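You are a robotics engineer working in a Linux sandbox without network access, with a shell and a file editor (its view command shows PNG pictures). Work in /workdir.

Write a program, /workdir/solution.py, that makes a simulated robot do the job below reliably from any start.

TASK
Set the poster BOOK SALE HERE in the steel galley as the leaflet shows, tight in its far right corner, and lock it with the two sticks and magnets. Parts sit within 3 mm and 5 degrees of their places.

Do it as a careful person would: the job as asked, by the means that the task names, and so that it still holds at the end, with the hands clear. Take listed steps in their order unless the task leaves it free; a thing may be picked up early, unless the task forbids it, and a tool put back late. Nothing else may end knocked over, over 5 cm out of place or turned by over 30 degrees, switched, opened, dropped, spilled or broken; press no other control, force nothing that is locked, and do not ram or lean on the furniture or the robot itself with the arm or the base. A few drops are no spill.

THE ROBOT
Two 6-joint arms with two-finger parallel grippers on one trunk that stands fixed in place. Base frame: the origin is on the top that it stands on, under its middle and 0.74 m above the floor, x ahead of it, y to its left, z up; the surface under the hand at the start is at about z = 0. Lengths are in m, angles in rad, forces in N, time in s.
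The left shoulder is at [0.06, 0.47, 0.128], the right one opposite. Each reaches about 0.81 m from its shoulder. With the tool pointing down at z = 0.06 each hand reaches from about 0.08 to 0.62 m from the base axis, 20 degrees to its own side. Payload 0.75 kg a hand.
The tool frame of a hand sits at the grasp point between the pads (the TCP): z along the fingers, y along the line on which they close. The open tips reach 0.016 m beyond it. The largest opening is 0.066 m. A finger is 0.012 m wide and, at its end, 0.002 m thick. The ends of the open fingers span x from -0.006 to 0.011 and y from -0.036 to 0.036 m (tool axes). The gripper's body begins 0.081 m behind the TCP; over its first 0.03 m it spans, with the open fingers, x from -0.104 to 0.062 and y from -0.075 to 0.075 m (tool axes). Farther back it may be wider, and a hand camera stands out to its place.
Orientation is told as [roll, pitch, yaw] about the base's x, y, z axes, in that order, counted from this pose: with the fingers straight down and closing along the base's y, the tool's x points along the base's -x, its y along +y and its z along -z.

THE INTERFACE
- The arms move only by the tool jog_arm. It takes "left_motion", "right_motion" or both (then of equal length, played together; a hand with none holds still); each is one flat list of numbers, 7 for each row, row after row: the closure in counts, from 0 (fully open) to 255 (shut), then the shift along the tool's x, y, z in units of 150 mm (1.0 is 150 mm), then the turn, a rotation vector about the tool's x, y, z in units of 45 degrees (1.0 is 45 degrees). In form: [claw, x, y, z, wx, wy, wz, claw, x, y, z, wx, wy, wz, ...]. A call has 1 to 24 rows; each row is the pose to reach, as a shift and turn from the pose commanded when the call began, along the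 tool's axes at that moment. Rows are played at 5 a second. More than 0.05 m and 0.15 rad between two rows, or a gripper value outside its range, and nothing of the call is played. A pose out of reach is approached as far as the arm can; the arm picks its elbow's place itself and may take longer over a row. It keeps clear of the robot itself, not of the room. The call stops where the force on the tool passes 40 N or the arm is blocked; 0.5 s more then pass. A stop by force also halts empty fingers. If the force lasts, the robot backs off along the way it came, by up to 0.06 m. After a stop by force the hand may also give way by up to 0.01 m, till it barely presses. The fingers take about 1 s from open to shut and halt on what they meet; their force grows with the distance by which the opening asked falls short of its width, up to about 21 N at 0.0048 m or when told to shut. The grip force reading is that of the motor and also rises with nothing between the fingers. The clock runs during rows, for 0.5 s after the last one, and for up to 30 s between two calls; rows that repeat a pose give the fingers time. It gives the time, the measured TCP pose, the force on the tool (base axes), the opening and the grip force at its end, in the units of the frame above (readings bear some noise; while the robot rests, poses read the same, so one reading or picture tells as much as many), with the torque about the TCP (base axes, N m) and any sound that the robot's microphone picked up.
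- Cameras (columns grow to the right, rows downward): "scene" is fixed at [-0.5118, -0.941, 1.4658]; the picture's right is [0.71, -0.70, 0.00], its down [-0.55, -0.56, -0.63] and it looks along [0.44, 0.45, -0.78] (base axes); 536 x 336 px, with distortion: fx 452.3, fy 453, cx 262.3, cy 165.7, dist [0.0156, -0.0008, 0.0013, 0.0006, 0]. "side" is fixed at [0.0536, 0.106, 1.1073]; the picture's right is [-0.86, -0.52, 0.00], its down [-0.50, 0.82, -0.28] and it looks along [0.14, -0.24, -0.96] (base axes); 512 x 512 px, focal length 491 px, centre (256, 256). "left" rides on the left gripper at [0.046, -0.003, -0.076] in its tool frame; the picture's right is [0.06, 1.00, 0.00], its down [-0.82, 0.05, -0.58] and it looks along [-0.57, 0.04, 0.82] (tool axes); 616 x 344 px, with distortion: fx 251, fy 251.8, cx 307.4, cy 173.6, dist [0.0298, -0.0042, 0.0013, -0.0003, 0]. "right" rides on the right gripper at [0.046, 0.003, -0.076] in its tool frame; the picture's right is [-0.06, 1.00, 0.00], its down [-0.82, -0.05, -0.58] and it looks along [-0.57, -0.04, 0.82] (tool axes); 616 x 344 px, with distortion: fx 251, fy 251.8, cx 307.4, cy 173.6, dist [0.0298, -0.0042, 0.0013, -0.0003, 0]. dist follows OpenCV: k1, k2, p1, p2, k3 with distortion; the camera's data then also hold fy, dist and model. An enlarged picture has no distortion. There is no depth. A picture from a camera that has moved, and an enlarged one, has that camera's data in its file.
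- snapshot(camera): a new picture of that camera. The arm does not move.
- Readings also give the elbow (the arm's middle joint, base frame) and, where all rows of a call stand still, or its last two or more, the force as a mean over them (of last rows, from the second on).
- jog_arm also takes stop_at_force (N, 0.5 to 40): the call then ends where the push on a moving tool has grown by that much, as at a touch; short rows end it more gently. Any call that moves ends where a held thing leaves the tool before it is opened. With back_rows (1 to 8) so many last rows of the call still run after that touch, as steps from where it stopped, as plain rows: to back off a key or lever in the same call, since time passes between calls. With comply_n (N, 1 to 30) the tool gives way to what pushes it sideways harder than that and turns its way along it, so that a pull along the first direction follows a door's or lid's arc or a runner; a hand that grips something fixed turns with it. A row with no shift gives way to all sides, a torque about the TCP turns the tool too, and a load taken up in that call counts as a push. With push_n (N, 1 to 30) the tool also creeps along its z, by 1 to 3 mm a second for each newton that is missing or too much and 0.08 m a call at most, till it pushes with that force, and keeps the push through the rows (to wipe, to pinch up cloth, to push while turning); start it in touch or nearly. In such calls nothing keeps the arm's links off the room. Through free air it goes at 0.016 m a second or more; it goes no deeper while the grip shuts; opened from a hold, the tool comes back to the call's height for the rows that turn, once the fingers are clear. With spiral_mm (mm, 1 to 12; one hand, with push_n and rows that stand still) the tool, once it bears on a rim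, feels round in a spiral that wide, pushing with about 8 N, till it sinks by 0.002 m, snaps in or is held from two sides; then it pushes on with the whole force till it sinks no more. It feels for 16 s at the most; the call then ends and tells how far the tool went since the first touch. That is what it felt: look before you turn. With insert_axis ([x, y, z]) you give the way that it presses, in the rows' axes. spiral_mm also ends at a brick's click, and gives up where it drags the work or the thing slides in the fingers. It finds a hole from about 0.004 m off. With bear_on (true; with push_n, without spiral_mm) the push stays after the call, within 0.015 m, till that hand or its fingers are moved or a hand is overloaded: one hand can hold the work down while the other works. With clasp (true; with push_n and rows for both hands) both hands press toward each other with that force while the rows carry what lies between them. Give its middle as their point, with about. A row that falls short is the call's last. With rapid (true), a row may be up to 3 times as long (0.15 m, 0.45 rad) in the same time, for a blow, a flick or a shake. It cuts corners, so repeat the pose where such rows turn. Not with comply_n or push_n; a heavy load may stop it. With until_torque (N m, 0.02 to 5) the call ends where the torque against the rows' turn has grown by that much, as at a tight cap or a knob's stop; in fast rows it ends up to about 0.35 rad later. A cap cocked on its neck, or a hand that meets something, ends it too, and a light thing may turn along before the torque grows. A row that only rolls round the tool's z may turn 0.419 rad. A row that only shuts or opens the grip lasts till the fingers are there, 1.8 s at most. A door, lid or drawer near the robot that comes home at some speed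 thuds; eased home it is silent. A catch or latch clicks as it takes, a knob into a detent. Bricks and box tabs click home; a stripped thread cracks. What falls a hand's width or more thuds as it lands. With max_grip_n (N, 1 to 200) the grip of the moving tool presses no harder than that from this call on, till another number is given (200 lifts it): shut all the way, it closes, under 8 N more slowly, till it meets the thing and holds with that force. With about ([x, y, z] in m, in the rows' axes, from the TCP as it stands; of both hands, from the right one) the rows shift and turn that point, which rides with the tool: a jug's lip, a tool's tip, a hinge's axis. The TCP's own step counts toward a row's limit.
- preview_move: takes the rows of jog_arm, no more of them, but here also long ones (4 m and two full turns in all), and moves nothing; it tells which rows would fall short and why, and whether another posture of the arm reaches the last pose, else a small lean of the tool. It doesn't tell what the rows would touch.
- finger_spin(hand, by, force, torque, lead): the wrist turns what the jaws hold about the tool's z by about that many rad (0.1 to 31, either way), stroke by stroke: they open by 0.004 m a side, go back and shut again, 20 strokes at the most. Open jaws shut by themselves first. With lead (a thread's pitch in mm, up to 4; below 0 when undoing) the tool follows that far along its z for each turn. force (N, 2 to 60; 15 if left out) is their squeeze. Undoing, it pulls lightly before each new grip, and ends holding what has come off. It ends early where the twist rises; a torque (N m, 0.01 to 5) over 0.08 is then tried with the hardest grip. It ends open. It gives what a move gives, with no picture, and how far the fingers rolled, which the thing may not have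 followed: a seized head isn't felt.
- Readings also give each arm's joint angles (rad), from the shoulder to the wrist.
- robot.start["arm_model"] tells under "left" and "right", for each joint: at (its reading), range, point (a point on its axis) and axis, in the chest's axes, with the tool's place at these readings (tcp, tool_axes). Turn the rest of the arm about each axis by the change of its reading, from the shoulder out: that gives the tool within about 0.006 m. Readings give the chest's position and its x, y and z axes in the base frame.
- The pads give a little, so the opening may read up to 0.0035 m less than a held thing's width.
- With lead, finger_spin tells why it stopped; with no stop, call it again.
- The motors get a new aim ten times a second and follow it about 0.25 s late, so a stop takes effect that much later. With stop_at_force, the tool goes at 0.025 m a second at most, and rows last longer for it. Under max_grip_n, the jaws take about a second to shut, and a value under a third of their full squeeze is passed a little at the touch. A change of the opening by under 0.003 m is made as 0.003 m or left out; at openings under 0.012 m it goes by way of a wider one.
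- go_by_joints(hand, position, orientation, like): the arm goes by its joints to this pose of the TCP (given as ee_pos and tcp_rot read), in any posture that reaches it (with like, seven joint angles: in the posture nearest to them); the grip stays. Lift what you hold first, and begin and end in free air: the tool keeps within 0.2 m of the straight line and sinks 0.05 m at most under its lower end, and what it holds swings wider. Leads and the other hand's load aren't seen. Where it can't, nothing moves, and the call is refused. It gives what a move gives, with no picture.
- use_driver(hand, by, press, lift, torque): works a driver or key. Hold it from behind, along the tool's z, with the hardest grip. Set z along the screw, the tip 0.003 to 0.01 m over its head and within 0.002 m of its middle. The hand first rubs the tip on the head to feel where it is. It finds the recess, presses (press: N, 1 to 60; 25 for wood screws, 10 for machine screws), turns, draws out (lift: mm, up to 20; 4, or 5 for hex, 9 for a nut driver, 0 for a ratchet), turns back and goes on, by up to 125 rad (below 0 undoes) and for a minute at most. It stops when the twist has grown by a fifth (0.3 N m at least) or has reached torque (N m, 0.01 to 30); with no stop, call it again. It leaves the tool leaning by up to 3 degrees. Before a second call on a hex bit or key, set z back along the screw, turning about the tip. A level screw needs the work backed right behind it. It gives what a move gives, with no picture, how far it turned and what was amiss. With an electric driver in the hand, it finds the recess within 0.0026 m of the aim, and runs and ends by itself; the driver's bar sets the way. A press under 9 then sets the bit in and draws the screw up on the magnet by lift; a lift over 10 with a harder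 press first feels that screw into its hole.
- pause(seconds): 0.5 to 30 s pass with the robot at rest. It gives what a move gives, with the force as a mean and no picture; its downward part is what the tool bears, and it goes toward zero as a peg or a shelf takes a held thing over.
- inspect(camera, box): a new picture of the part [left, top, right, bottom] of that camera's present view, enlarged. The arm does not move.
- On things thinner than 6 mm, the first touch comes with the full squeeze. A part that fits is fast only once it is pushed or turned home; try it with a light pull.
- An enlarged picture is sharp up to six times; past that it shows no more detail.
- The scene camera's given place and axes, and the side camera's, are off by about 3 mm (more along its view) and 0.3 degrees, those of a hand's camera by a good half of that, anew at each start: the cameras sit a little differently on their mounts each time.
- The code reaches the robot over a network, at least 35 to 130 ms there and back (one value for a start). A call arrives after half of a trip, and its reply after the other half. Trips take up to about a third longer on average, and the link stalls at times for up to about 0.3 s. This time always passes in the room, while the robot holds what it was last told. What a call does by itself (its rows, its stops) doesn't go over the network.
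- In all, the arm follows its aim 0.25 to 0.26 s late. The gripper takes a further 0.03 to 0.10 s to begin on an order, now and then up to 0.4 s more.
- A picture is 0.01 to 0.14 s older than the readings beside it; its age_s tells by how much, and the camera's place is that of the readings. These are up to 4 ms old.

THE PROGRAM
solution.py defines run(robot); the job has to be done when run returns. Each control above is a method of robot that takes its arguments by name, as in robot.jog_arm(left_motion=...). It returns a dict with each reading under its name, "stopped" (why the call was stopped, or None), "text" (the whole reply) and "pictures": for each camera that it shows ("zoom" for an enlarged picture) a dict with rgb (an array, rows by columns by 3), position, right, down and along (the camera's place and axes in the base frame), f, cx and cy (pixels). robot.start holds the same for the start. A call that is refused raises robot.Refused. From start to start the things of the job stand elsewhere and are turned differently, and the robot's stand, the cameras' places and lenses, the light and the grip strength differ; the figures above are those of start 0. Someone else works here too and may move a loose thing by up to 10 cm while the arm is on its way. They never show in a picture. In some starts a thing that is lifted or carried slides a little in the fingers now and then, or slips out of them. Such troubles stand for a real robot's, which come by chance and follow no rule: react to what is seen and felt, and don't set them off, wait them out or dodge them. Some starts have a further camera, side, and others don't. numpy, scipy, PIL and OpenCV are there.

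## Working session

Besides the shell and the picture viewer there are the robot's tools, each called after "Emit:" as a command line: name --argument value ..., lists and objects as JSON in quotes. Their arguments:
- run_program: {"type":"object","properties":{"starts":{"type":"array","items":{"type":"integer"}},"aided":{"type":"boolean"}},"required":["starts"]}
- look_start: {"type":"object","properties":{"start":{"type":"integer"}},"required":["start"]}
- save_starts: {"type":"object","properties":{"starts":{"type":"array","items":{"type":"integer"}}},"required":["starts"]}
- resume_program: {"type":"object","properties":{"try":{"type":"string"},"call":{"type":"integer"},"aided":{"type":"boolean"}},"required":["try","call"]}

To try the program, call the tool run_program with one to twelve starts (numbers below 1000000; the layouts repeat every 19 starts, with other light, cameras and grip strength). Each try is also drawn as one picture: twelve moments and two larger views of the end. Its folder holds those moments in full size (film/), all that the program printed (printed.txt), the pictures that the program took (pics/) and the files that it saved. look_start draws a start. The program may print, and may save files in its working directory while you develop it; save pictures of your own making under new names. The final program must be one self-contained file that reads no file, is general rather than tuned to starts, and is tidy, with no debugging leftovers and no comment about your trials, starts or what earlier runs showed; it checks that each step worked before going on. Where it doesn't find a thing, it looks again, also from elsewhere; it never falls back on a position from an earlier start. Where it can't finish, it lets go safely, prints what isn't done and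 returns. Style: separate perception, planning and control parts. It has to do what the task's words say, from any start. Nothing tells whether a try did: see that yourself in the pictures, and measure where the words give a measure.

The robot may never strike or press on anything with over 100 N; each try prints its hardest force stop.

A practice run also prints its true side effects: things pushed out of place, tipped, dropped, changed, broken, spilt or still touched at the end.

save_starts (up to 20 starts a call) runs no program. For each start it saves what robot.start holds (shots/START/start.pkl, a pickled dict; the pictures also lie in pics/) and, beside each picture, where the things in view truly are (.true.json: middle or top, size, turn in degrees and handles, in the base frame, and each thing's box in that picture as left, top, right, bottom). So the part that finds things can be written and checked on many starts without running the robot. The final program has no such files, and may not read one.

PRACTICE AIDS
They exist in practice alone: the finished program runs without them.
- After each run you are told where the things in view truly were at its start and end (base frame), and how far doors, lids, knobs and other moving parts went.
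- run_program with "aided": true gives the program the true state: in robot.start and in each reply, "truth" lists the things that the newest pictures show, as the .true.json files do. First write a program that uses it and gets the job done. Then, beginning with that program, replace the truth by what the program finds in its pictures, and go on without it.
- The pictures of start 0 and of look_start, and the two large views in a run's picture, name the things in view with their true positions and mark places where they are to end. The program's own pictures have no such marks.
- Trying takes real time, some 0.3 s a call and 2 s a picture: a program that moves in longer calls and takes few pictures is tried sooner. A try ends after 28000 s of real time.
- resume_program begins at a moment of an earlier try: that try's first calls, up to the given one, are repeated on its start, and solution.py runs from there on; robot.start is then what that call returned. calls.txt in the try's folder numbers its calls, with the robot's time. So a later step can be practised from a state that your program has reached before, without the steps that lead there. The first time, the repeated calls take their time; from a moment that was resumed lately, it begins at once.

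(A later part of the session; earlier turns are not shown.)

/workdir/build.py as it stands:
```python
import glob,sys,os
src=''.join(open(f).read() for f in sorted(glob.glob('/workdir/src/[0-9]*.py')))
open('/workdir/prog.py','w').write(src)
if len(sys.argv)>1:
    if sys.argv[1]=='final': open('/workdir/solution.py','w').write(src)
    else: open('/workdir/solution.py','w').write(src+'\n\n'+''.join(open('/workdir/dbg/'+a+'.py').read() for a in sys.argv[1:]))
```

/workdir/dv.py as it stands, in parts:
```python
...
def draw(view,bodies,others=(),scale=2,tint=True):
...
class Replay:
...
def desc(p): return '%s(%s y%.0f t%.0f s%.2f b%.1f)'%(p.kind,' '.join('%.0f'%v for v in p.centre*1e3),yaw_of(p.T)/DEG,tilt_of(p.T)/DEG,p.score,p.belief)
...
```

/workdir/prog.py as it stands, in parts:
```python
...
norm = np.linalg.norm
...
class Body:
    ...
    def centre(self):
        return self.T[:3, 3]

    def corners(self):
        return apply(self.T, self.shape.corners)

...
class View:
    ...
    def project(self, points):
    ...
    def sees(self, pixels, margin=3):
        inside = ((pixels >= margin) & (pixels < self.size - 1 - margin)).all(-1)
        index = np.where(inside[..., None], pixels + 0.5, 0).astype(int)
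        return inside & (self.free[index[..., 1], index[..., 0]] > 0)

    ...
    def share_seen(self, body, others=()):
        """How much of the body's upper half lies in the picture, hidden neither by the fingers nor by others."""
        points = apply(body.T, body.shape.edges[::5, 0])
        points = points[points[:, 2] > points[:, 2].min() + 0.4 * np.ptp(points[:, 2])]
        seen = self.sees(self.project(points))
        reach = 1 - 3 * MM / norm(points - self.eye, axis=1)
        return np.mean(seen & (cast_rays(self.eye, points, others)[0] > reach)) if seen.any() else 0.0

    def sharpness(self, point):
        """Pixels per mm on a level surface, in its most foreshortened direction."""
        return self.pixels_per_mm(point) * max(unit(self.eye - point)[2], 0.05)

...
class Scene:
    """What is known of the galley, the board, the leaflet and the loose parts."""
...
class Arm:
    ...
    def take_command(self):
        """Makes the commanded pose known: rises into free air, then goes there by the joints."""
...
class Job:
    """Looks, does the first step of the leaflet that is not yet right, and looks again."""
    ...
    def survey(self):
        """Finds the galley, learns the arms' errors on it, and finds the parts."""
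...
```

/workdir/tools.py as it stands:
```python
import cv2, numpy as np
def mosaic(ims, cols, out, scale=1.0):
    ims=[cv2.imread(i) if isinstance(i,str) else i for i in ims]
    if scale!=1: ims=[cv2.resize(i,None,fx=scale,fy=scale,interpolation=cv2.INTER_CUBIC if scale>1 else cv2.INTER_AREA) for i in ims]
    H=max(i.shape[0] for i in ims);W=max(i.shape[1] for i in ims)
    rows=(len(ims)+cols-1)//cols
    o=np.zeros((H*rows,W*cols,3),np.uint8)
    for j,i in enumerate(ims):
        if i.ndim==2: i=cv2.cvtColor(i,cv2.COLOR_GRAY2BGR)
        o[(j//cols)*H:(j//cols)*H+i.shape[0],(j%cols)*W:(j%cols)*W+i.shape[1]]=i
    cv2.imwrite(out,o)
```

```bash
cd /workdir; grep galley runs/019_start8/log.txt | cut -c1-1200; tail -22 runs/019_start8/log.txt | cut -c1-260; grep -n "strip" runs/019_start8/log.txt | grep -v "look" | cut -c1-220 | tail -20
```

```text
[60 p28 t75] galley [443.4 -31.4  13. ] R(176 -112 12 y96 t0 s0.87 b0.0) E(173 127 12 y-143 t0 s0.81 b0.0) O(337 -155 21 y-88 t0 s0.98 b0.0) F(338 -92 21 y-93 t0 s0.97 b0.0) P(259 346 21 y-89 t0 s0.91 b0.0) K(290 268 20 y138 t0 s0.93 b0.0) L(427 224 21 y151 t0 s0.89 b0.0) side stick(410 -146 17 y90 t0 s0.97 b1.2) foot stick(450 -122 17 y86 t0 s0.92 b0.5) S(259 -155 21 y-90 t0 s0.92 b0.0) strip(507 214 28 y24 t137 s0.96 b0.7) magnet(461 372 23 y-134 t0 s0.94 b0.0) E(337 -260 21 y21 t0 s0.86 b0.0) E(232 -230 21 y-21 t1 s0.85 b0.0) magnet(397 -298 23 y-123 t0 s0.96 b0.0) B(172 -298 11 y39 t0 s0.69 b0.0) H(498 436 21 y107 t1 s0.97 b0.0) A(390 403 20 y70 t0 s0.94 b0.0) O(226 458 20 y-6 t1 s0.84 b0.0) strip(383 461 17 y-168 t0 s0.98 b0.3)
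[315 p81 t568]   look l fix [ 1.2  0.2 -1.2] 0.3 cpu 0.3  | A 0.1 0.0 -0.0 s0.91; L -0.0 -0.0 0.0 s0.87; E -12.0 0.2 0.0 s0.86;
[315 p81 t568] plan letter 4 (E) of SALE PUSH left cost 0.8 [1. 0. 0.] gap 16 lean 26 ['E'] cpu 0.0
[316 p81 t572]    follow l [-96.9  32.6 -14. ] to [327.8  73.7  67.7] miss [ 0.5 -0.2 -0.1] rot 0.1  gap 65.9
[317 p82 t572]   look l fix [-1.1 -1.4  0.4] 0.1 cpu 0.2  | A 0.1 -0.1 0.0 s0.85; L 0.0 -0.1 0.1 s0.84; E -11.9 0.1 0.1 s0.88;
[317 p82 t572] plan letter 4 (E) of SALE PUSH left cost 0.0 [1. 0. 0.] gap 16 lean 26 ['E'] cpu 0.0
[318 p82 t574]    follow l [  0.3   1.2 -24.1] to [327.9  73.6  43.7] miss [-0.7  0.3  0.1] rot 0.2  gap 16.6
[319 p82 t576]    follow l [  0.7  -0.3 -24.1] to [327.9  73.6  19.7] miss [-0.9 -0.3  0.4] rot 0.2  gap 16.6
[320 p82 t578]    follow l [21.3 -0.7 -0.4] to [348.3  72.6  19.7] miss [-3.4 -0.6 -1. ] rot 0.3 F gap 16.6
[321 p82 t580]    follow l [-6. -0. 48.] to [338.9  72.   66.7] miss [-0.   1.3 -2.2] rot 0.2  gap 16.6
[322 p82 t582]    grip 66 -> 65.9
[323 p83 t582]   look l fix [-0.3 -1.7  0.6] 0.2 cpu 0.3  | A 0.3 0.2 1.7 s0.89; L 0.4 -0.2 -0.3 s0.84; E 0.5 -0.1 0.0 s0.80;
[323 p83 t582] plan the strip after BOOK LOOK right cost 0.7
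[324 p83 t587]    follow l [-73.1 395.  124.3] to [260.  469.9 188. ] miss [-0.1  0.8  0.1] rot 0.2  gap 65.9
[325 p83 t592]    follow r [ 134.   471.1 -104.9] to [397.4   8.5  85. ] miss [-0.5 -0.4  3.2] rot 0.2  gap 65.5
[326 p84 t592]   look r fix [-1.2  0.1 -0.6] 0.2 cpu 0.3  | A 0.2 -0.1 0.3 s0.91; L 0.3 -0.2 -0.2 s0.87; E 0.4 -0.0 -0.0 s0.91;
[326 p84 t592] plan the strip after SALE RELAY left cost 3.2 strip(520 217 9 y-33 t173 s0.58 b1.4) w 8 gap 32 lean -7 cpu 0.1
[327 p84 t597]    follow r [-135.2 -469.1  101.9] to [ 260.  -470.1  188. ] miss [ 0.5 -1.8  0. ] rot 0.2  gap 65.5
[328 p84 t600]    follow l [ 252.4 -272.8 -128.2] to [516.4 194.7  59.9] miss [0.8 0.6 1.1] rot 0.2  gap 65.9
[329 p85 t600]   look l fix [ 1.4  0.1 -0.3] 0.1 cpu 0.4  | A 0.2 -0.1 0.3 s0.91; L 0.3 -0.2 -0.2 s0.87; E 0.4 -0.0 -0.0 s0.91;
[329 p85 t600] plan the strip after SALE None
[329 p85 t600] RECOVER None
[330 p85 t605]    follow l [-252.4  272.   127.3] to [260.  469.9 188. ] miss [ 1.  -0.4  0.9] rot 0.2  gap 65.9
32:[60 p28 t75] galley [443.4 -31.4  13. ] R(176 -112 12 y96 t0 s0.87 b0.0) E(173 127 12 y-143 t0 s0.81 b0.0) O(337 -155 21 y-88 t0 s0.98 b0.0) F(338 -92 21 y-93 t0 s0.97 b0.0) P(259 346 21 y-89 t0 s0.91 b0.0) K(290 268 
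178:[187 p53 t325] plan the strip after BOOK FETCH left cost 0.9 strip(383 462 17 y-168 t0 s0.76 b0.3) w 8 gap 30 lean 7 cpu 0.1
181:[189 p54 t330] plan the strip after BOOK FETCH left cost 0.1 strip(383 462 17 y-168 t0 s0.97 b1.6) w 8 gap 30 lean 7 cpu 0.1
196:[203 p56 t354] plan the strip after BOOK PUSH left cost 0.8 [1. 0. 0.] gap 60 lean 26 ['strip'] cpu 0.0
199:[205 p57 t359] plan the strip after BOOK PUSH left cost 0.0 [1. 0. 0.] gap 60 lean 26 ['strip'] cpu 0.1
273:[269 p70 t484] plan the strip after BOOK LOOK right cost 0.7
338:[323 p83 t582] plan the strip after BOOK LOOK right cost 0.7
342:[326 p84 t592] plan the strip after SALE RELAY left cost 3.2 strip(520 217 9 y-33 t173 s0.58 b1.4) w 8 gap 32 lean -7 cpu 0.1
346:[329 p85 t600] plan the strip after SALE None
```

```bash
cd /workdir; cat see.py; cat dv.py | head -70; grep -n "strip(5\|strip(4" runs/019_start8/log.txt | grep -o "^[0-9]*:\[[^]]*\]\|[A-Z]* strip([^)]*)" | head -20; python see.py 019_start8 85
```

```text
# see.py rundir n[:x0,y0,x1,y1] ...   env RAW=1 adds the raw crop, S=scale, C=cols
from dv import *
L=load_looks(glob.glob('runs/'+sys.argv[1])[0]); ims=[]; S=float(os.environ.get('S',1.5))
for a in sys.argv[2:]:
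    n,*c=a.split(':'); sc,v,extra=redo(L[int(n)]); print(n,occ(sc))
    sc_=int(np.ceil(S)); 
    for bodies in ([[]] if os.environ.get('RAW') else [])+([] if os.environ.get('RAW')=='only' else [[sc.galley,sc.board]+[p for p in sc.parts if v.share_seen(p)>0.05]+extra]):
        im=draw(v,bodies,[sc.chocks()],sc_,tint=not c)
        if c: x0,y0,x1,y1=[int(u)*sc_ for u in c[0].split(',')]; im=im[y0:y1,x0:x1]
        im=cv2.resize(im,None,fx=S/sc_,fy=S/sc_,interpolation=cv2.INTER_AREA); cv2.putText(im,n,(4,16),0,.6,(255,255,0),2); ims.append(im)
mosaic(ims,int(os.environ.get('C',2)),'tmp/a.png')
import os
os.environ['OPENBLAS_NUM_THREADS']='1'
import subprocess,pickle,json,time,sys
subprocess.run(['python','/workdir/build.py'])
from prog import *
import prog
from tools import mosaic
def tilt_of(T): return np.arccos(np.clip(T[2,2],-1,1))
np.set_printoptions(precision=2,suppress=True,linewidth=170)
def truth(s): return json.load(open(f'/workdir/shots/{s%19}/pics/000_side.true.json'))['things']
def kind_of(n):
    return n.split()[1].upper() if 'block' in n else 'strip' if 'strip' in n else 'side stick' if 'side' in n else 'foot stick' if 'foot' in n else 'magnet' if 'magnet' in n else None
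def draw(view,bodies,others=(),scale=2,tint=True):
    im=cv2.resize(np.clip(view.rgb[:,:,::-1]*1.25,0,255).astype(np.uint8),None,fx=scale,fy=scale,interpolation=cv2.INTER_CUBIC)
    if tint: im[cv2.resize(view.free,None,fx=scale,fy=scale,interpolation=cv2.INTER_NEAREST)==0,0]=90
    if not bodies: return im
    e=expected_edges(view,bodies,list(others))
    if len(e.owner):
        d,w,t=match_edges(view,e,3)
        hit=(np.minimum(w*2,1)*np.exp(-0.5*d**2)).max(1)
        for u,h in zip(e.pixels,hit): cv2.circle(im,tuple(((u+.5)*scale*8-4).astype(int).tolist()),int(5+1.5*scale),(0,255,0) if h>.5 else (0,0,255),-1,cv2.LINE_AA,3)
    for b in bodies:
        if b.kind in SHAPES: cv2.putText(im,b.kind[:5],tuple((view.project(b.centre)*scale+[8,-8]).astype(int).tolist()),0,0.25*scale+.1,(255,255,255),1)
    return im
import glob
def load_calls(d):
    f=open(d+'/calls.pkl','rb'); start=pickle.load(f); calls=[]
    while True:
        try: calls.append(pickle.load(f))
        except EOFError: break
    files=sorted(glob.glob(d+'/pics/*.png'))
    files=[x for x in files if x.endswith(('_left.png','_right.png'))]
    n=sum(len(c[2]['pictures']) for c in calls if isinstance(c[2],dict))
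    files=files[len(files)-n:] if len(files)>=n else files
    i=0
    for c in calls:
        if isinstance(c[2],dict):
            for p in c[2]['pictures'].values(): p['file']=files[i] if i<len(files) else None; i+=1
    return start,calls
def with_rgb(p):
    p=dict(p); p['rgb']=cv2.imread(p['file'])[:,:,::-1].copy(); assert int(p['rgb'].sum())==p['sum']; return p
class End(BaseException): pass
class Replay:
    class Refused(Exception): pass
    def __init__(s,d,until=10**9,strict=True): s.start,s.calls=load_calls(d); s.n=0; s.until=until; s.npic=0; s.t=0; s.strict=strict
    def __getattr__(s,name):
        def call(**kw):
            while not s.strict and s.n<len(s.calls) and name=='snapshot' and s.calls[s.n][0]!=name: s.n+=1
            if s.n>=min(s.until,len(s.calls)): raise End()
            if s.calls[s.n][0]!=name:
                if s.strict: print('diverged at',s.n); raise End()
                return s.last
            n,k,r=s.calls[s.n]; s.n+=1
            if isinstance(r,str): raise s.Refused(r)
            r=dict(r); r['pictures']={c:with_rgb(p) for c,p in r['pictures'].items()}; s.npic+=len(r['pictures'])
            if name!='snapshot': s.last=r; s.t=r['t']
            return r
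        return call
def compare(scene,s,verbose=False):
    T=[t for t in truth(s) if kind_of(t['name'])]; used=[]; errs=[]; out=[]
    for t in T:
        k=kind_of(t['name']); c=[p for p in scene.parts if p.kind==k and norm(p.centre-t['centre'])<0.03]
        if not c: out.append(f"MISSING {k} {t['centre']} tilt {t['tilt']}"); continue
        p=min(c,key=lambda p:norm(p.centre-t['centre'])); used.append(p); per=360 if k in GLYPHS and k!='O' else 180
        dy=(yaw_of(p.T)/DEG-t['yaw']+per/2)%per-per/2; e=(p.centre-t['centre'])*1e3; errs.append(np.r_[e,dy if abs(dy)<90 else 0])
        if verbose or norm(e)>9 or abs(dy)>6 or abs(tilt_of(p.T)/DEG-t['tilt'])>4: out.append(f"{k} e={e.round(1)} dyaw={dy:.0f} tilt {tilt_of(p.T)/DEG:.0f}/{t['tilt']} sc {p.score:.2f}")
    errs=np.array(errs)
    print(s,'mean',errs.mean(0),'sd',errs.std(0),'extra',[(p.kind,(p.centre*1e3).round().astype(int).tolist(),round(tilt_of(p.T)/DEG)) for p in scene.parts if p not in used]); 
    for o in out: print('    ',o)
def load_looks(d):
32:[60 p28 t75]
 strip(507 214 28 y24 t137 s0.96 b0.7)
 strip(383 461 17 y-168 t0 s0.98 b0.3)
342:[326 p84 t592]
 strip(520 217 9 y-33 t173 s0.58 b1.4)
85 B 0.4 -0.2 0.0 s0.85; O 0.4 -0.1 -0.0 s0.97; O 0.5 -0.1 -0.2 s0.98; K 0.6 -0.1 -0.1 s0.97; stri 0.2 -0.4 -0.1 s0.92; S 0.0 -0.3 -0.3 s0.94; A 0.2 -0.1 0.3 s0.91; L 0.3 -0.2 -0.2 s0.87; E 0.4 -0.0 -0.0 s0.91;
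```

```bash
cd /workdir; cat src/5_*.py
```

```text
# ======================================================================================
# Perception: the scene, from many pictures
# ======================================================================================

@dataclass
class Shot:
    """A hand camera's picture, with the joint readings and the finger gap that go with it."""
    picture: dict
    model: ArmModel
    q: np.ndarray
    gap: float

    def view(self):
        view = View(self.picture, self.model, self.gap)
        view.T = self.model.true_pose(self.q) @ self.model.mount
        return view


class Scene:
    """What is known of the galley, the board, the leaflet and the loose parts."""

    def __init__(self):
        self.galley = self.board = None
        self.leaflet = []
        self.parts = []
        self.lost = []  # parts that have left their places and have not been found again
        self.wanted = None  # the kind of part that is being searched for

    def set_galley(self, T):
        self.galley = Body("galley", T, shape=GALLEY)
        self.board = Body("board", T @ BOARD_FROM_GALLEY, shape=BOARD_SHAPE)

    def chocks(self):
        return Body("chocks", self.galley.T, shape=CHOCKS)

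    def fixtures(self):
        return [self.galley, self.chocks(), self.board]

    def obstacles(self, *but):
        fixed = [self.galley, self.chocks(), *self.leaflet] if self.galley else []
        return fixed + [part for part in self.parts if part not in but]

    def level(self, points, margin=0.0):
        """The height of the ground under points; the board and the galley count margin wider."""
        on_board = (np.abs(apply(inv(self.board.T), points)[..., :2]) < BOARD_SHAPE.size[:2] / 2 + margin).all(-1)
        return np.where(self.in_galley(points, margin), FLOOR_Z, np.where(on_board, BOARD_Z, 0.0))

    def in_galley(self, points, margin=0.0):
        local = apply(inv(self.galley.T), points)[..., :2] - np.array([-DEPTH, WIDTH]) * MM / 2
        return (np.abs(local) < np.array([DEPTH, WIDTH]) * MM / 2 + margin).all(-1)

    def around(self, *but):
        return [part for part in self.parts if part not in but] + self.fixtures()

    def clashes(self, part, others):
        """Whether the part would have to reach into another one or into the galley's wall."""
        points = apply(part.T, part.shape.core)
        return any(other.distance(points) < -1.5 * MM for other in others
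                   if other is self.galley or (other in self.parts and norm(other.centre - part.centre) < 0.15))

    def laid_flat(self, part):
        """The part's pose set square on the ground, if it nearly is so and all on one level; else None."""
        T = part.squared()
        corners = apply(T, part.shape.corners)
        levels = np.r_[self.level(corners, 2 * MM), self.level(corners, -2 * MM)]
        if self.in_galley(part.centre, -3 * MM) and self.in_galley(corners, 3 * MM).all():
            levels = np.array([FLOOR_Z])
        sink = corners[:, 2].min() - levels[0]
        doubt = np.sqrt(np.diag(part.cov))
        lift = np.abs((part.corners() - corners)[:, 2]).max()
        if np.ptp(levels) == 0 and abs(sink) < 2.5 * MM + 2 * doubt[2] and lift < 2.5 * MM + doubt[2]:
            return shifted(T, -sink * EZ)
        return None

    def expectation(self, part):
        """Where a part is expected in a new picture: mean and covariance."""
        flat = self.laid_flat(part)
        if flat is None:
            return part.T, part.cov + spread(1, 1, 1, 1)
        keep, drift = np.array([1, 1, 0, 0, 0, 1]), 0.15 if self.in_galley(part.centre) else 1
        return flat, part.cov * np.outer(keep, keep) + spread(drift, 0.2, 0.4, drift)

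    def disturb(self, points):
        """Notes that the hand has worked at these points, so that the parts about them may have shifted."""
        for part in self.parts:
            distance = norm(part.corners()[:, None] - points, axis=2).min()
            shift = 1.5 if distance < 0.04 else 0.5 * (distance < 0.2)
            part.cov = part.cov + spread(shift, 0, 0, shift)

    def doubt_everything(self):
        for part in self.parts:
            part.cov = part.cov + spread(2, 0, 0, 2)

    def observe(self, view, hints=()):
        """Fits the camera and the parts in its view; drops parts that are gone and adds new ones."""
        shares = {part: view.share_seen(part, self.around(part)) for part in self.parts
                  if view.pixels_per_mm(part.centre) > 0.6}
        shares = {part: share for part, share in shares.items() if share > 0.2}
        for part in self._track(view, shares):
            sharpness = view.sharpness(part.centre)
            if sharpness > min(0.6, 0.9 * part.sharpest) and shares[part] > 0.5:
                self._check(view, part, shares[part])
                part.sharpest = max(part.sharpest, sharpness)
        self.discover(view, hints)

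    def _track(self, view, shares):
        """Fits the camera and the parts together; a part follows the picture as far as that can be trusted."""
        near, fitted = list(shares), []
        expected = [self.expectation(part) for part in near]
        biases = [self._bias(view, part) / shares[part] for part in near]
        for part, (mean, _) in zip(near, expected):
            part.T = mean
        galley, board = (Body(body.kind, body.T, shape=body.shape) for body in (self.galley, self.board))
        prior = block_diag(spread(2, 2, 0.3, 0.3), spread(0.01, 0.01, 0.01, 0.01), spread(1, 0.1, 0.01, 0.2),
                           *[cov + bias for (_, cov), bias in zip(expected, biases)])
        rest = [part for part in self.parts if part not in near] + [self.chocks()]
        result = fit(view, [galley, board, *near], rest, (12, 8, 5, 3), prior)
        for i, (part, (mean, cov), bias) in enumerate(zip(near, expected, biases), 2):
            change, part.score = offset(part.T, mean), result.score[i]
            gain = cov @ np.linalg.inv(cov + bias) * np.clip(4 * part.score - 1.6, 0, 1)
            if part.score > 0.65 and change @ np.linalg.solve(cov + bias, change) > 16:
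                part.cov = result.covs[i] + bias
            else:
                part.T, part.cov = moved(mean, gain @ change), cov - gain @ (cov + bias - result.covs[i]) @ gain.T
            if result.count[i] > 15:
                fitted.append(part)
        return fitted

    @staticmethod
    def _bias(view, part):
        """How far off one picture may put a part; a magnet's rounded fin misleads when it is seen from the side."""
        slant = unit(view.eye - part.centre) @ part.T[:3, 1] * (part.kind == "magnet" and not part.is_tumbled)
        return spread(1, 0.1, 0.1, 1) * 0.2 / view.sharpness(part.centre) ** 3 * (1 + (slant / 0.2) ** 4)

    def _check(self, view, part, share):
        """Makes sure that a part in clear view is where, what and which way up it is thought to be."""
        others, flat = self.around(part), self.laid_flat(part) is not None
        slack = 0.15 * (flat and self.in_galley(part.centre))  # close neighbours blur a part's edges
        if part.score < 0.7 - slack or not flat:
            self._seek(view, part, others)
        legible = part.shape.letter and not part.is_tumbled
        if part.score < 0.5:
            likeness = READER.correlation(view, part) if legible else view.colour_share(part, others) - 0.15
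            likeness *= bool(legible or part.shape.is_bar or slack)
            if part.score < 0.5 - slack and likeness < 0.6 - slack:
                self.lose(part)
        elif part.shape.letter and part.is_tumbled:
            if identify_block(view, part.centre, others):
                self.lose(part)
        elif legible:
            if share > 0.8 and view.sharpness(part.centre) > 0.9:
                self._proofread(view, part)
                if part.kind in ("S", "H") and not self.in_galley(part.centre):
                    self._weigh(view, part, part.T @ planar((0, 0, 0), np.pi), others)
        elif part.shape.is_bar:
            kept, slid = (Body(part.kind, part.T, self.expectation(part)[1]) for _ in range(2))
            if slide_to_ends(view, slid, others, 60 * MM) and not self.clashes(slid, others):
                if fit_alone(view, slid, others, 1) > 1.5 * fit_alone(view, kept, others, 1) + 1.5:
                    part.adopt(slid)
            if part.belief < 2:
                self._weigh(view, part, self._rolled(part), others)

    def _seek(self, view, part, others):
        """Searches farther for the part's pose."""
        free = Body(part.kind, part.T, spread(6, 8, 10, 8))
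        fit_alone(view, free, others, 5)
        starts = [free.T, part.T, self._rolled(part)] if part.shape.is_bar else [free.T]
        best = max((self.rested(view, Body(part.kind, T), others) for T in starts),
                   key=lambda way: self._merit(way, others))
        margin = 0.02 if self.laid_flat(part) is None else 0.2 if self.in_galley(part.centre) else 0.1
        if best.score > 0.55 and self._merit(best, others) > max(self._merit(part, others) + margin, 0.4):
            part.adopt(best)

    def _merit(self, part, others):
        """How likely a fitted pose is: lying flat is the rule, and neither hovering nor sharing room is possible."""
        merit = part.score - 0.5 * self.clashes(part, others)
        if self.laid_flat(part) is not None:
            return merit + 0.1 + 0.05 * (not part.is_tumbled)
        return merit - np.clip(abs(clearance(part, others)) / (20 * MM) - 0.1, 0, 0.3)

    def rested(self, view, part, others):
        """The part slid along its line of sight onto the ground, flat or as it leans, whichever fits better."""
        ray = (part.centre - view.eye) / (view.eye[2] - part.centre[2])
        T = part.squared()
        depth = apply(T, part.shape.corners)[:, 2].min() - self.level(part.centre)
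        flat = Body(part.kind, shifted(T, depth * ray), spread(4, 0.2, 0.4, 4))
        leaning = Body(part.kind, shifted(part.T, clearance(part, others) * ray), spread(4, 1.5, 5, 4))
        for way in (flat, leaning):
            fit_alone(view, way, others, 3)
        return max(flat, leaning, key=lambda way: self._merit(way, others))

    @staticmethod
    def _proofread(view, block):
        match, letter, pose = READER.read(view, block.T, 0)[0]
        if match > max(0.7, READER.correlation(view, block) + 0.08):
            block.kind, block.shape, block.T = letter, SHAPES[letter], pose

    def _rolled(self, bar):
        """A lying bar stood up, or a standing one laid down."""
        T = max((bar.T @ frame(expm(roll * DEG * EX)) for roll in (90, -90)), key=lambda T: T[2, 2])
        corners = apply(T, bar.shape.corners)
        return shifted(T, (self.level(corners) - corners[:, 2]).max() * EZ)

    def _weigh(self, view, part, rival, others):
        """Gathers evidence between the part's pose and a rival one, and keeps the likelier."""
        ways = [Body(part.kind, T, spread(2, 2, 2, 1)) for T in (part.T, rival)]
        for way in ways:
            way.T, way.cov = self.expectation(way)
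            fit_alone(view, way, others, 3 * part.shape.is_bar)
        if not self.clashes(ways[1], others):
            part.belief += (ways[0].score - ways[1].score) * view.pixels_per_mm(part.centre) ** 2
        if part.belief < 0:
            part.adopt(ways[1])
            part.belief = -part.belief

    def lose(self, part):
        if part in self.parts:
            self.parts.remove(part)
        self.lost.append(part)

    def discover(self, view, hints):
        """Adds the parts that show at the hinted poses, where lost parts were, or anywhere else."""
        for hint in [*hints, *self.lost]:
            if view.sharpness(hint.centre) > 0.6 and view.share_seen(hint, self.around()) > 0.5:
                self._admit(view, self.rested(view, hint, self.around()), 0.8)
        found = find_blocks(view, self.parts, self.fixtures())
        for part in found + find_coloured(view, self.parts + found + [self.chocks()], [self.galley, self.board]):
            ways = (part, self.rested(view, part, self.around()))
            part = max(ways, key=lambda way: self._merit(way, self.around()))
            self._admit(view, part, 0.75 if self.in_galley(part.centre) else 0.45)
        letter = next((kind for kind in [part.kind for part in self.lost] + [self.wanted] if kind in GLYPHS), None)
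        for block in find_tumbled(view, letter, self.around(), self.board) if letter else ():
            self._admit(view, self.rested(view, block, self.around()), 0.75)

    def _admit(self, view, part, least):
        printed = any((np.abs(apply(inv(sheet.T), part.centre) - sheet.shape.boxes[0].mean(0))
                       < sheet.shape.size / 2 + [0, 0, 0.1]).all() for sheet in self.leaflet)
        if printed or self.clashes(part, self.around()) or self._merit(part, self.around()) < least:
            return
        part.sharpest = view.sharpness(part.centre)
        self.parts.append(part)
        alike = [other for other in self.lost if other.kind == part.kind]
        if alike:
            self.lost.remove(min(alike, key=lambda other: norm(other.centre - part.centre)))

    def measure_load(self, view, tool, load):
        """Fits the held part, whose pose is told in the tool frame, and hides it from later fits."""
        axes, others, best = block_diag(tool[:3, :3], tool[:3, :3]), self.around(), None
        for shift, turn in ((0, 0), (0, 12), (0, -12), (8, 0), (-8, 0), (0, 25), (0, -25), (0, 40), (0, -40)):
            slip = frame(expm(turn * DEG * EY), FINGERTIP + shift * MM * EX) @ frame(p=-FINGERTIP)
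            doubt = np.r_[np.array([4, 0.7, 2]) * MM, np.array([1, 5 if best else 1.5, 1]) * DEG]
            body = Body(load.kind, tool @ slip @ load.T, axes @ np.diag(doubt ** 2) @ axes.T)
            if body.shape.is_bar:
                slide_to_ends(view, body, others, 20 * MM)
            fit_alone(view, body, others, 3)
            if best is None or body.score > max(best.score + 0.15, 0.65):
                best = body
            if best.score > 0.72:
                break
        load.score = best.score
        if best.score > 0.55:
            load.T = inv(tool) @ best.T
        view.free &= 1 - cv2.dilate(view.silhouette([Body(load.kind, tool @ load.T)]), np.ones((9, 9), np.uint8))

    def find_leaflet(self, views):
        """Notes the stretch of the board's far side behind which paper stands."""
        slope = self.board.T @ frame(expm(LEAFLET_LEAN * EY), (BOARD_SHAPE.size[0] / 2 + LEAFLET_GAP, 0, -BOARD_Z))
        run = np.arange(-0.47, 0.47, 0.01)
        points = apply(slope, [[(0, y, z) for z in (0.02, 0.03, 0.04, 0.05)] for y in run])
        votes = np.zeros(len(run))
        for view in views:
            pixels = view.project(points)
            r, _, b = np.moveaxis(view.sample(pixels), -1, 0)
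            seen = view.sees(pixels) & (np.abs(points[..., 1] - view.eye[1]) < 0.5 * view.eye[2])
            votes += (seen * np.where(r - b < 0.2 * r, 1, -1)).sum(1)
        paper = run[np.convolve(np.sign(votes), np.ones(7), "same") > 2]
        if len(paper):
            box = np.array([(0, paper[0] - 0.03, 0), (0.25, paper[-1] + 0.03, 0.31)]) / MM
            self.leaflet = [Body("leaflet", slope, shape=Shape(TABLE, [box]))]


class Calibration:
    """Kalman filter over the errors of both arms' joint readings and the poses of the galley and the board."""

    PLANAR = np.eye(6)[:, [0, 1, 5]]

    def __init__(self, scene, models):
        self.scene, self.models = scene, models
        joints = np.r_[np.array([1, 1, 1, 2.5, 2.5, 2.5]) * DEG, np.full(6, 0.004)]
        self.cov = np.diag(np.r_[joints, joints, 0.03, 0.03, 0.1, 0.015, 0.015, 0.05] ** 2)
        self.cov[24:, 24:] += np.kron([[0, 1], [1, 1]], self.cov[24:27, 24:27])

    def add(self, shot, reaches, correction=np.eye(4), shifts=((0, 0),)):
        """Learns from a picture, if enough of its edges are found; gives how many are, and how many should be.

        The fit starts from the picture's pose so corrected, and from that pose shifted where it fails.
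        """
        scene, model, q, view = self.scene, shot.model, shot.q, shot.view()
        first, means = 12 * self.models.index(model), [view.T, scene.galley.T, scene.board.T]
        J = model.jacobian(model.true_angles(q), view.eye)
        H = np.zeros((18, 30))
        H[:6, first:first + 12] = np.c_[J, J * (q - model.zero)]
        H[6:, 24:] = block_diag(self.PLANAR, self.PLANAR)
        prior = H @ self.cov @ H.T + block_diag(spread(1, 1, 0.15, 0.15), *[spread(0.02, 0.02, 0.01, 0.01)] * 2)
        best = None
        for x, y in shifts:
            bodies = [Body(body.kind, body.T, shape=body.shape) for body in (scene.galley, scene.board)]
            view.T = shifted(correction @ means[0], (x * MM, y * MM, 0))
            result = fit(view, bodies, [scene.chocks(), *scene.parts], reaches, prior, means)
            result.share = result.count @ result.score / max(result.count.sum(), 40)
            result.change = np.concatenate([offset(thing.T, mean) for thing, mean in zip([view, *bodies], means)])
            best = result if best is None or result.share > best.share else best
            if best.share > 0.72:
                break
        if best.share > 0.58:
            gain = self.cov @ H.T @ np.linalg.inv(prior)
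            change = gain @ best.change
            self.cov = self.cov - gain @ (prior - best.cov) @ gain.T
            for i, each in enumerate(self.models):
                each.errors = each.errors + change[12 * i:12 * i + 12]
            scene.galley.T = moved(scene.galley.T, self.PLANAR @ change[24:27])
            scene.board.T = moved(scene.board.T, self.PLANAR @ change[27:])
        return best.count @ best.score, best.count.sum()


def calibrate(scene, surveys):
    """Learns the arms' errors and the galley's pose from each arm's shots; tells whether the result fits them."""
    models = [shots[0].model for shots in surveys]
    shifts = sorted(itertools.product((0, 16, -16), repeat=2), key=norm)
    for first in (0, 2, 3, 6):
        for model in models:
            model.errors = np.zeros(12)
        calibration, scene.galley = Calibration(scene, models), None
        for shots in surveys:
            for shot in shots[first:] + shots[:first]:
                if shot.model.errors.any():
                    calibration.add(shot, (16, 10, 6, 3, 3), shifts=shifts[:5])
                    continue
                galley, quality = find_galley([shot.view()])
                if quality > 0.3:
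                    if scene.galley is None:
                        scene.set_galley(galley)
                    calibration.add(shot, (24, 16, 10, 6, 3, 3), scene.galley.T @ inv(galley), shifts)
        if all(model.errors.any() for model in models):
            calibration = Calibration(scene, models)
            edges = [np.sum([calibration.add(shot, (6, 4, 3)) for shot in shots], 0) for shots in surveys]
            if all(found > 0.7 * expected for found, expected in edges):
                return True
    return False
```

View /workdir/tmp/a.png

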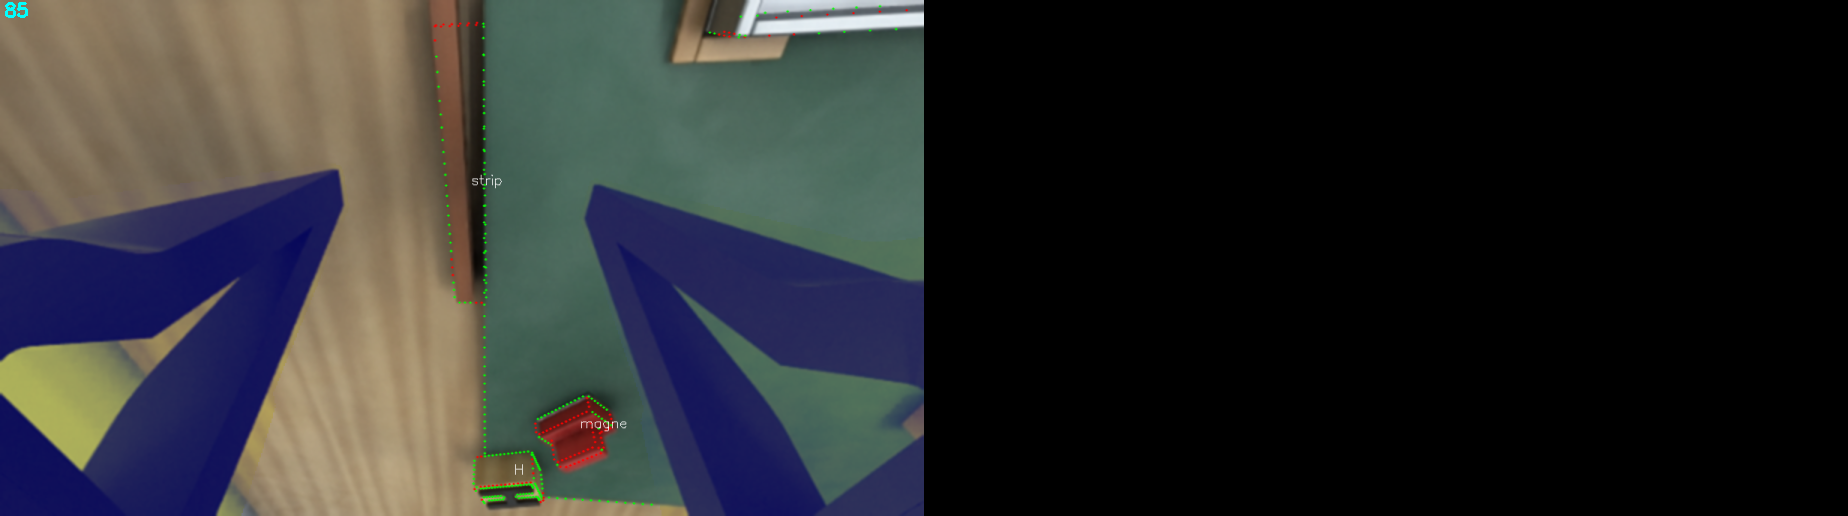

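```bash
cd /workdir; sed -n 70,110p dv.py; grep -n "^def \|^class \|    def " src/4_vision.py
```

```text
def load_looks(d):
    start,calls=load_calls(d); pics=[p for c in calls if isinstance(c[2],dict) for p in c[2]['pictures'].values()]
    f=open(d+'/looks.pkl','rb'); L={}
    while True:
        try: l=pickle.load(f)
        except EOFError: break
        if l['pic']<len(pics): l['picture']=pics[l['pic']]; l['start']=start; L[l['pic']+1]=l
    return L
_G={}
def gains_of(l):
    if 'gains' in l: return l['gains']
    key=(os.path.dirname(l['picture']['file']),l['hand'])
    if key not in _G: _G[key]=colour_gains([{'rgb':cv2.imread(f)[:,:,::-1]} for f in sorted(glob.glob(key[0]+'/*_%s.png'%key[1]))[1:10]])
    return _G[key]
def unpack(t):
    b=Body(t[0],t[1],t[2]); b.belief=t[3]; b.score=t[4]; b.sharpest=t[5] if len(t)>5 else 1; return b
def restore(l):
    sc=Scene(); sc.set_galley(l['galley']); sc.board.T=l['board']; sc.parts=[unpack(t) for t in l['parts']]
    sc.leaflet=[Body('leaflet',T,shape=Shape(TABLE,[b/MM])) for T,b in l['leaflet']]
    m=ArmModel(l['hand'],l['start']); m.errors=l['errors']; m.mount=l['mount']; m.read_mount=l['read_mount']; m.gains=gains_of(l)
    pic=with_rgb(l['picture']); q=m.solve(camera_pose(pic)@inv(m.read_mount))
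    return sc,Shot(pic,m,q,l['gap']),l['load'] and unpack(l['load'])
def redo(l):
    sc,shot,load=restore(l); v=shot.view(); tool=shot.model.true_pose(shot.q); extra=[]
    if load: 
        free=v.free.copy(); sc.measure_load(v,tool,load)
    sc.observe(v)
    if load: v.free=free; extra=[Body(load.kind,v.T@inv(shot.model.mount)@load.T)]
    return sc,v,extra
def desc(p): return '%s(%s y%.0f t%.0f s%.2f b%.1f)'%(p.kind,' '.join('%.0f'%v for v in p.centre*1e3),yaw_of(p.T)/DEG,tilt_of(p.T)/DEG,p.score,p.belief)
def occ(sc): return ' '.join('%s %.1f %.1f %.1f s%.2f;'%(k.kind[:4],*misfit(sc,k,p)[:2]*1e3,misfit(sc,k,p)[5]/DEG,p.score) for k,p in occupants(sc,leaflet_steps()).items())

def yaw_of(T): return np.arctan2(T[1, 0] - T[0, 1], T[0, 0] + T[1, 1])
7:def camera_pose(picture):
12:def classify(rgb):
25:def colour_gains(pictures):
34:class View:
37:    def __init__(self, picture, model, gap):
52:    def eye(self):
55:    def project(self, points):
65:    def on_level(self, pixels, z):
72:    def sample(self, pixels):
76:    def sees(self, pixels, margin=3):
81:    def pixels_per_mm(self, point):
84:    def outline(self, points):
87:    def silhouette(self, bodies):
95:    def share_seen(self, body, others=()):
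103:    def sharpness(self, point):
107:    def colour_share(self, body, others):
116:    def from_above(self, z, cell, region=(-0.04, 0.64, -0.68, 0.68)):
125:def cast_rays(eye, points, bodies):
148:def clearance(part, others):
155:def expected_edges(view, bodies, others):
188:def match_edges(view, edges, reach):
226:def fit(view, bodies, others, reaches, prior=None, means=None):
269:def measure_mount(views):
297:def find_galley(views):
319:class LetterReader:
324:    def __init__(self):
334:    def _paint(self, rings, turn):
337:    def read(self, view, block, slack):
363:    def correlation(self, view, block):
371:def fit_alone(view, body, others, within=4):
379:def find_blocks(view, known, others):
402:def identify_block(view, point, others):
425:def slide_to_ends(view, body, others, within):
446:def find_coloured(view, known, others):
460:def find_tumbled(view, letter, known, board):
482:def patches(view, mask, kind):
494:def overlap(a, b):
498:def identify_patch(view, kind, points, mask, others):
514:    def drawn(body):
517:    def agreement(body):
```

```bash
cd /workdir; sed -n 145,153p src/4_vision.py; sed -n 371,378p src/4_vision.py; sed -n 425,458p src/4_vision.py; sed -n 482,538p src/4_vision.py; sed -n '/^class Body/,$p' src/3_shapes.py; cat t2.py; cat t20.py
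```

```text
    return far, material, up


def clearance(part, others):
    """How far the part could sink till it met something; below zero if it lies too deep."""
    points = apply(part.T, part.shape.core)
    far = cast_rays(part.centre + 4 * EZ, points, others)[0]
    return min(4 * (far.min() - 1), points[:, 2].min()) - SKIN

def fit_alone(view, body, others, within=4):
    """Fits one body, searching so many mm far, and notes its score; tells how much was found of its ends."""
    scale = view.pixels_per_mm(body.centre)
    result = fit(view, [body], others, (3 + within * scale, 2 + within * scale / 2, 3))
    body.cov, body.score = result.covs[0], result.score[0]
    return result.ends[0]


def slide_to_ends(view, body, others, within):
    """Slides a bar along itself to where its colour is; tells whether it had to."""
    half, up = body.shape.size[0] / 2, np.abs(body.T[2, :3]).argmax()
    top = body.centre + body.T[:3, up] * np.sign(body.T[2, up]) * body.shape.size[up] / 2
    run = np.arange(-half - within, half + within, MM)
    points = top + run[:, None] * body.T[:3, 0]
    pixels = view.project(points)
    seen = view.sees(pixels, 1) & (cast_rays(view.eye, points, others)[0] > 0.98)
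    seen &= (np.abs(run) < half) | (cast_rays(view.eye, points, [body])[0] > 8)
    weight = np.minimum(norm(np.gradient(pixels, axis=0), axis=1), 2)
    evidence = seen * weight * (2.0 * classify(view.sample(pixels[None])[0])[body.shape.material] - 1)
    covered = np.convolve(evidence, np.ones(round(2 * half / MM)), "valid")
    shifts = (np.arange(len(covered)) - len(covered) // 2) * MM
    best = (covered - 50 * np.abs(shifts)).argmax()
    if covered[best] < covered[len(covered) // 2] + 6:
        return False
    along = np.r_[body.T[:3, 0], 0, 0, 0]
    body.T, body.cov = shifted(body.T, shifts[best] * along[:3]), body.cov + np.outer(along, along) * (4 * MM) ** 2
    return True


def find_coloured(view, known, others):
    """The strips, sticks and magnets that are not among the known bodies."""
    colours, found = classify(view.rgb), []
    unexplained = view.free & (1 - cv2.dilate(view.silhouette(known), np.ones((7, 7), np.uint8)))
    for kind in ("side stick", "foot stick", "strip", "magnet"):
        coloured = colours[SHAPES[kind].material] & (view.free > 0)
        mask = cv2.morphologyEx(coloured & unexplained, cv2.MORPH_OPEN, np.ones((3, 3), np.uint8))
        for points in patches(view, mask, kind):
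            body = identify_patch(view, kind, points, coloured, known + others + found)
            if body and not any(other.kind == kind and overlap(other, body) for other in found):
                found.append(body)
    return found

def patches(view, mask, kind):
    """The mask's patches that are about as large as such a part, each as points at its height."""
    count, labels = cv2.connectedComponents(mask)
    for label in range(1, count):
        pixels = np.argwhere(labels == label)[:, ::-1]
        if len(pixels) >= 60:
            points = view.on_level(pixels[::1 + len(pixels) // 400], 17 * MM)
            scale = view.pixels_per_mm(points.mean(0))
            if scale > 0.45 and 0.3 < len(pixels) * (MM / scale) ** 2 / np.prod(SHAPES[kind].size[:2]) < 8:
                yield points


def overlap(a, b):
    return (np.abs(apply(inv(a.T), b.centre)) < a.shape.size / 2 + [0, 4 * MM, 15 * MM]).all()


def identify_patch(view, kind, points, mask, others):
    """The part of that kind, lying any way, that best explains a patch; a block only with its letter not up."""
    shape, middle = SHAPES[kind], points.mean(0)
    direction = np.linalg.svd(points[:, :2] - middle[:2], full_matrices=False)[2][0]
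    if shape.is_bar:
        ups, turns = [EZ, EY], [0]
    elif shape.letter:
        ups, turns = shape.ups[shape.ups[:, 2] < 0.9], np.arange(12) * np.pi / 6
    else:
        ups, turns = shape.ups, np.arange(6) * np.pi / 6
    ticks = np.linspace(-0.6, 0.6, 45) * shape.size.max()
    grid = middle + np.array([(x, y, 0) for x in ticks for y in ticks if np.hypot(x, y) < ticks[-1]])
    grid = grid[view.sees(view.project(grid))]
    columns, rows = view.project(grid).round().astype(int).T
    marked = mask[rows, columns]

    def drawn(body):
        return ~np.isin(cast_rays(view.eye, grid, [body])[1], (TABLE, STEEL))

    def agreement(body):
        return (drawn(body) & marked).sum() / max((drawn(body) | marked).sum(), 1)

    guesses = []
    for up, turn in itertools.product(ups, turns):
        R = expm((np.arctan2(direction[1], direction[0]) + turn) * EZ) @ turn_toward(up, EZ)
        body = Body(kind, frame(R, middle), spread(8, 6, 6, 10))
        if shape.is_bar:
            slide_to_ends(view, body, others, 50 * MM)
        elif drawn(body).any():
            body.T = shifted(body.T, middle - grid[drawn(body)].mean(0))
        guesses.append(body)
    best, merit = None, 1.1
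    for body in sorted(guesses, key=agreement, reverse=True)[:24 if shape.letter else 10]:
        fit_alone(view, body, others, 5)
        total = body.score + agreement(body) + 0.05 * (not body.is_tumbled)
        total -= np.clip(abs(clearance(body, others)) / (40 * MM) - 0.1, 0, 0.2) * (not shape.is_bar)
        if shape.letter:
            total += view.colour_share(body, others) - 1
        if body.score > 0.45 and total > merit and view.share_seen(body, others) > (0.45 if shape.is_bar else 0.8):
            best, merit = body, total
    return best
class Body:
    """A shape at a pose; cov is that pose's covariance."""

    def __init__(self, kind, T, cov=None, shape=None):
        self.kind, self.T, self.cov = kind, T, cov
        self.shape = shape or SHAPES[kind]
        self.score = 0.0  # the share of its edges that the latest picture showed where expected
        self.belief = 0.0  # the evidence for this pose against one that looks much the same
        self.sharpest = 0.0  # the sharpness of the best picture that has shown it

    @property
    def centre(self):
        return self.T[:3, 3]

    def corners(self):
        return apply(self.T, self.shape.corners)

    def distance(self, points):
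        """The least distance from the points to the body, the galley's floor aside; below zero inside it."""
        local, least = apply(inv(self.T), points), np.inf
        for box in self.shape.solids[self.shape.solids[:, 1, 2] > 0 if self.kind == "galley" else ...]:
            beyond = np.maximum(box[0] - local, local - box[1])
            least = (norm(np.maximum(beyond, 0), axis=1) + np.minimum(beyond.max(1), 0)).min(initial=least)
        return least

    @property
    def up(self):
        """Of the shape's directions that can point up, the one that most nearly does."""
        return self.shape.ups[(self.shape.ups @ self.T[2, :3]).argmax()]

    @property
    def is_tumbled(self):
        return self.up[2] < 0.9

    def squared(self):
        """The pose turned the least so that the body rests on one of its faces."""
        return frame(turn_toward(self.T[:3, :3] @ self.up, EZ) @ self.T[:3, :3], self.centre)

    def adopt(self, other):
        self.T, self.cov, self.score = other.T, other.cov, other.score
from dv import *
for d in sys.argv[1:]:
    s=int(d.split('start')[1]); rb=Replay(d,strict=False); job=Job(rb); t=time.time()
    shots=[]; o=Arm.shoot
    def shoot(self): shots.append(o(self)); return shots[-1]
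    Arm.shoot=shoot
    for a in job.arms: a.take_command()
    job.survey(); Arm.shoot=o
    sc=job.scene
    print('galley',sc.galley.centre*1e3,round(yaw_of(sc.galley.T)/DEG,2),'board',(inv(sc.galley.T)@sc.board.T)[:2,3]*1e3,[l.shape.boxes[0,:,1] for l in sc.leaflet],'t %.1f'%(time.time()-t))
    for a in job.arms: print(a.model.errors[:6]/DEG,a.model.errors[6:]*100,(a.model.mount-a.model.read_mount)[:3,3]*1e3)
    compare(sc,s)
    pickle.dump((shots,sc.galley.T,sc.board.T,[(p.kind,p.T) for p in sc.parts]),open(f'tmp/shots{s}.pkl','wb'))
# t20.py runs : survey replay, only what is missing or extra
from dv import *
for d in sys.argv[1:]:
    s=int(d.split('start')[1]); rb=Replay(d,strict=False); job=Job(rb); t=time.time()
    shots=[]; o=Arm.shoot
    def shoot(self): shots.append(o(self)); return shots[-1]
    Arm.shoot=shoot
    for a in job.arms: a.take_command()
    try: job.survey()
    except End: print(d,'END'); Arm.shoot=o; continue
    Arm.shoot=o; sc=job.scene; used=[]; out=[]
    for th in truth(s):
        k=kind_of(th['name'])
        if not k: continue
        c=[p for p in sc.parts if p.kind==k and norm(p.centre-th['centre'])<0.03]
        if not c: out.append('MISS %s %s'%(k,np.round(th['centre'],2))); continue
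        p=min(c,key=lambda p:norm(p.centre-th['centre'])); used.append(p); per=360 if k in GLYPHS and k!='O' else 180
        dy=(yaw_of(p.T)/DEG-th['yaw']+per/2)%per-per/2
        if abs(dy)>8 or abs(tilt_of(p.T)/DEG-th['tilt'])>12: out.append('OFF %s dy%.0f t%.0f/%.0f'%(k,dy,tilt_of(p.T)/DEG,th['tilt']))
    print(d[5:],*[a.model.gains for a in job.arms],'t%.0f'%(time.time()-t),'extra',*[p.kind[:3]+('!' if p.is_tumbled else '') for p in sc.parts if p not in used],*out,flush=True)
    pickle.dump((shots,sc.galley.T,sc.board.T,[(p.kind,p.T) for p in sc.parts]),open(f'tmp/shots{s}.pkl','wb'))
```

```bash
cd /workdir; cat > t22.py <<'E'
# t22.py run x y : trace of the parts near a point through the survey
from dv import *
d=sys.argv[1]; P=np.array([float(sys.argv[2]),float(sys.argv[3])])
rb=Replay(d,strict=False); job=Job(rb); ims=[]
o=Scene.observe
def observe(s,v,h=()):
    o(s,v,h); near=[p for p in s.parts if norm(p.centre[:2]-P)<0.04]
    px=v.project(np.r_[P,0.01])
    if v.sees(px[None],-40)[0] or (0<px[0]<616 and 0<px[1]<344):
        print(len(ims),'sharp %.2f'%v.sharpness(np.r_[P,0.01]),*[desc(p)+' share %.2f'%v.share_seen(p) for p in near])
        im=draw(v,near+[s.board],[],4,False); x,y=np.clip(px.astype(int),[45,90],[571,254])*4
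        ims.append(cv2.resize(im[y-360:y+360,x-180:x+180],None,fx=.7,fy=.7,interpolation=cv2.INTER_AREA))
Scene.observe=observe
for a in job.arms: a.take_command()
job.survey(); print(job.scene.board.corners()[:,:2].max(0))
mosaic(ims,len(ims),'tmp/a.png')
E
python t22.py runs/019_start8 0.521 0.212; ls runs/*start8/film.png runs/*start46/film.png runs/*start65/film.png
```

```text
0 sharp 0.30
1 sharp 0.29 strip(523 213 10 y77 t116 s0.74 b0.0) share 0.50
2 sharp 0.29 strip(523 213 10 y77 t116 s0.74 b0.0) share 0.62
3 sharp 0.33 strip(523 213 10 y77 t116 s0.74 b0.0) share 0.00
4 sharp 0.29 strip(512 212 18 y55 t126 s0.90 b0.3) share 1.00
5 sharp 0.34 strip(512 212 18 y55 t126 s0.90 b0.3) share 0.00
6 sharp 0.35 strip(512 212 18 y55 t126 s0.90 b0.3) share 0.00
7 sharp 0.26 strip(512 212 18 y55 t126 s0.90 b0.3) share 1.00
8 sharp 0.21 strip(512 212 18 y55 t126 s0.90 b0.3) share 1.00
9 sharp 0.18 strip(512 212 18 y55 t126 s0.90 b0.3) share 0.47
runs/012_start8/film.png
runs/015_start46/film.png
runs/016_start65/film.png
runs/018_start65/film.png
runs/019_start8/film.pngTraceback (most recent call last):
  File "/workdir/t22.py", line 15, in <module>
    job.survey(); print(job.scene.board.corners()[:,:2].max(0))
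    ~~~~~~~~~~^^
  File "/workdir/prog.py", line 2078, in survey
    self.scene.observe(shot.view())
    ~~~~~~~~~~~~~~~~~~^^^^^^^^^^^^^
  File "/workdir/t22.py", line 9, in observe
    if v.sees(px[None],-40)[0] or (0<px[0]<616 and 0<px[1]<344):
       ~~~~~~^^^^^^^^^^^^^^
  File "/workdir/prog.py", line 487, in sees
    return inside & (self.free[index[..., 1], index[..., 0]] > 0)
                     ~~~~~~~~~^^^^^^^^^^^^^^^^^^^^^^^^^^^^^^
IndexError: index 361 is out of bounds for axis 0 with size 344
```

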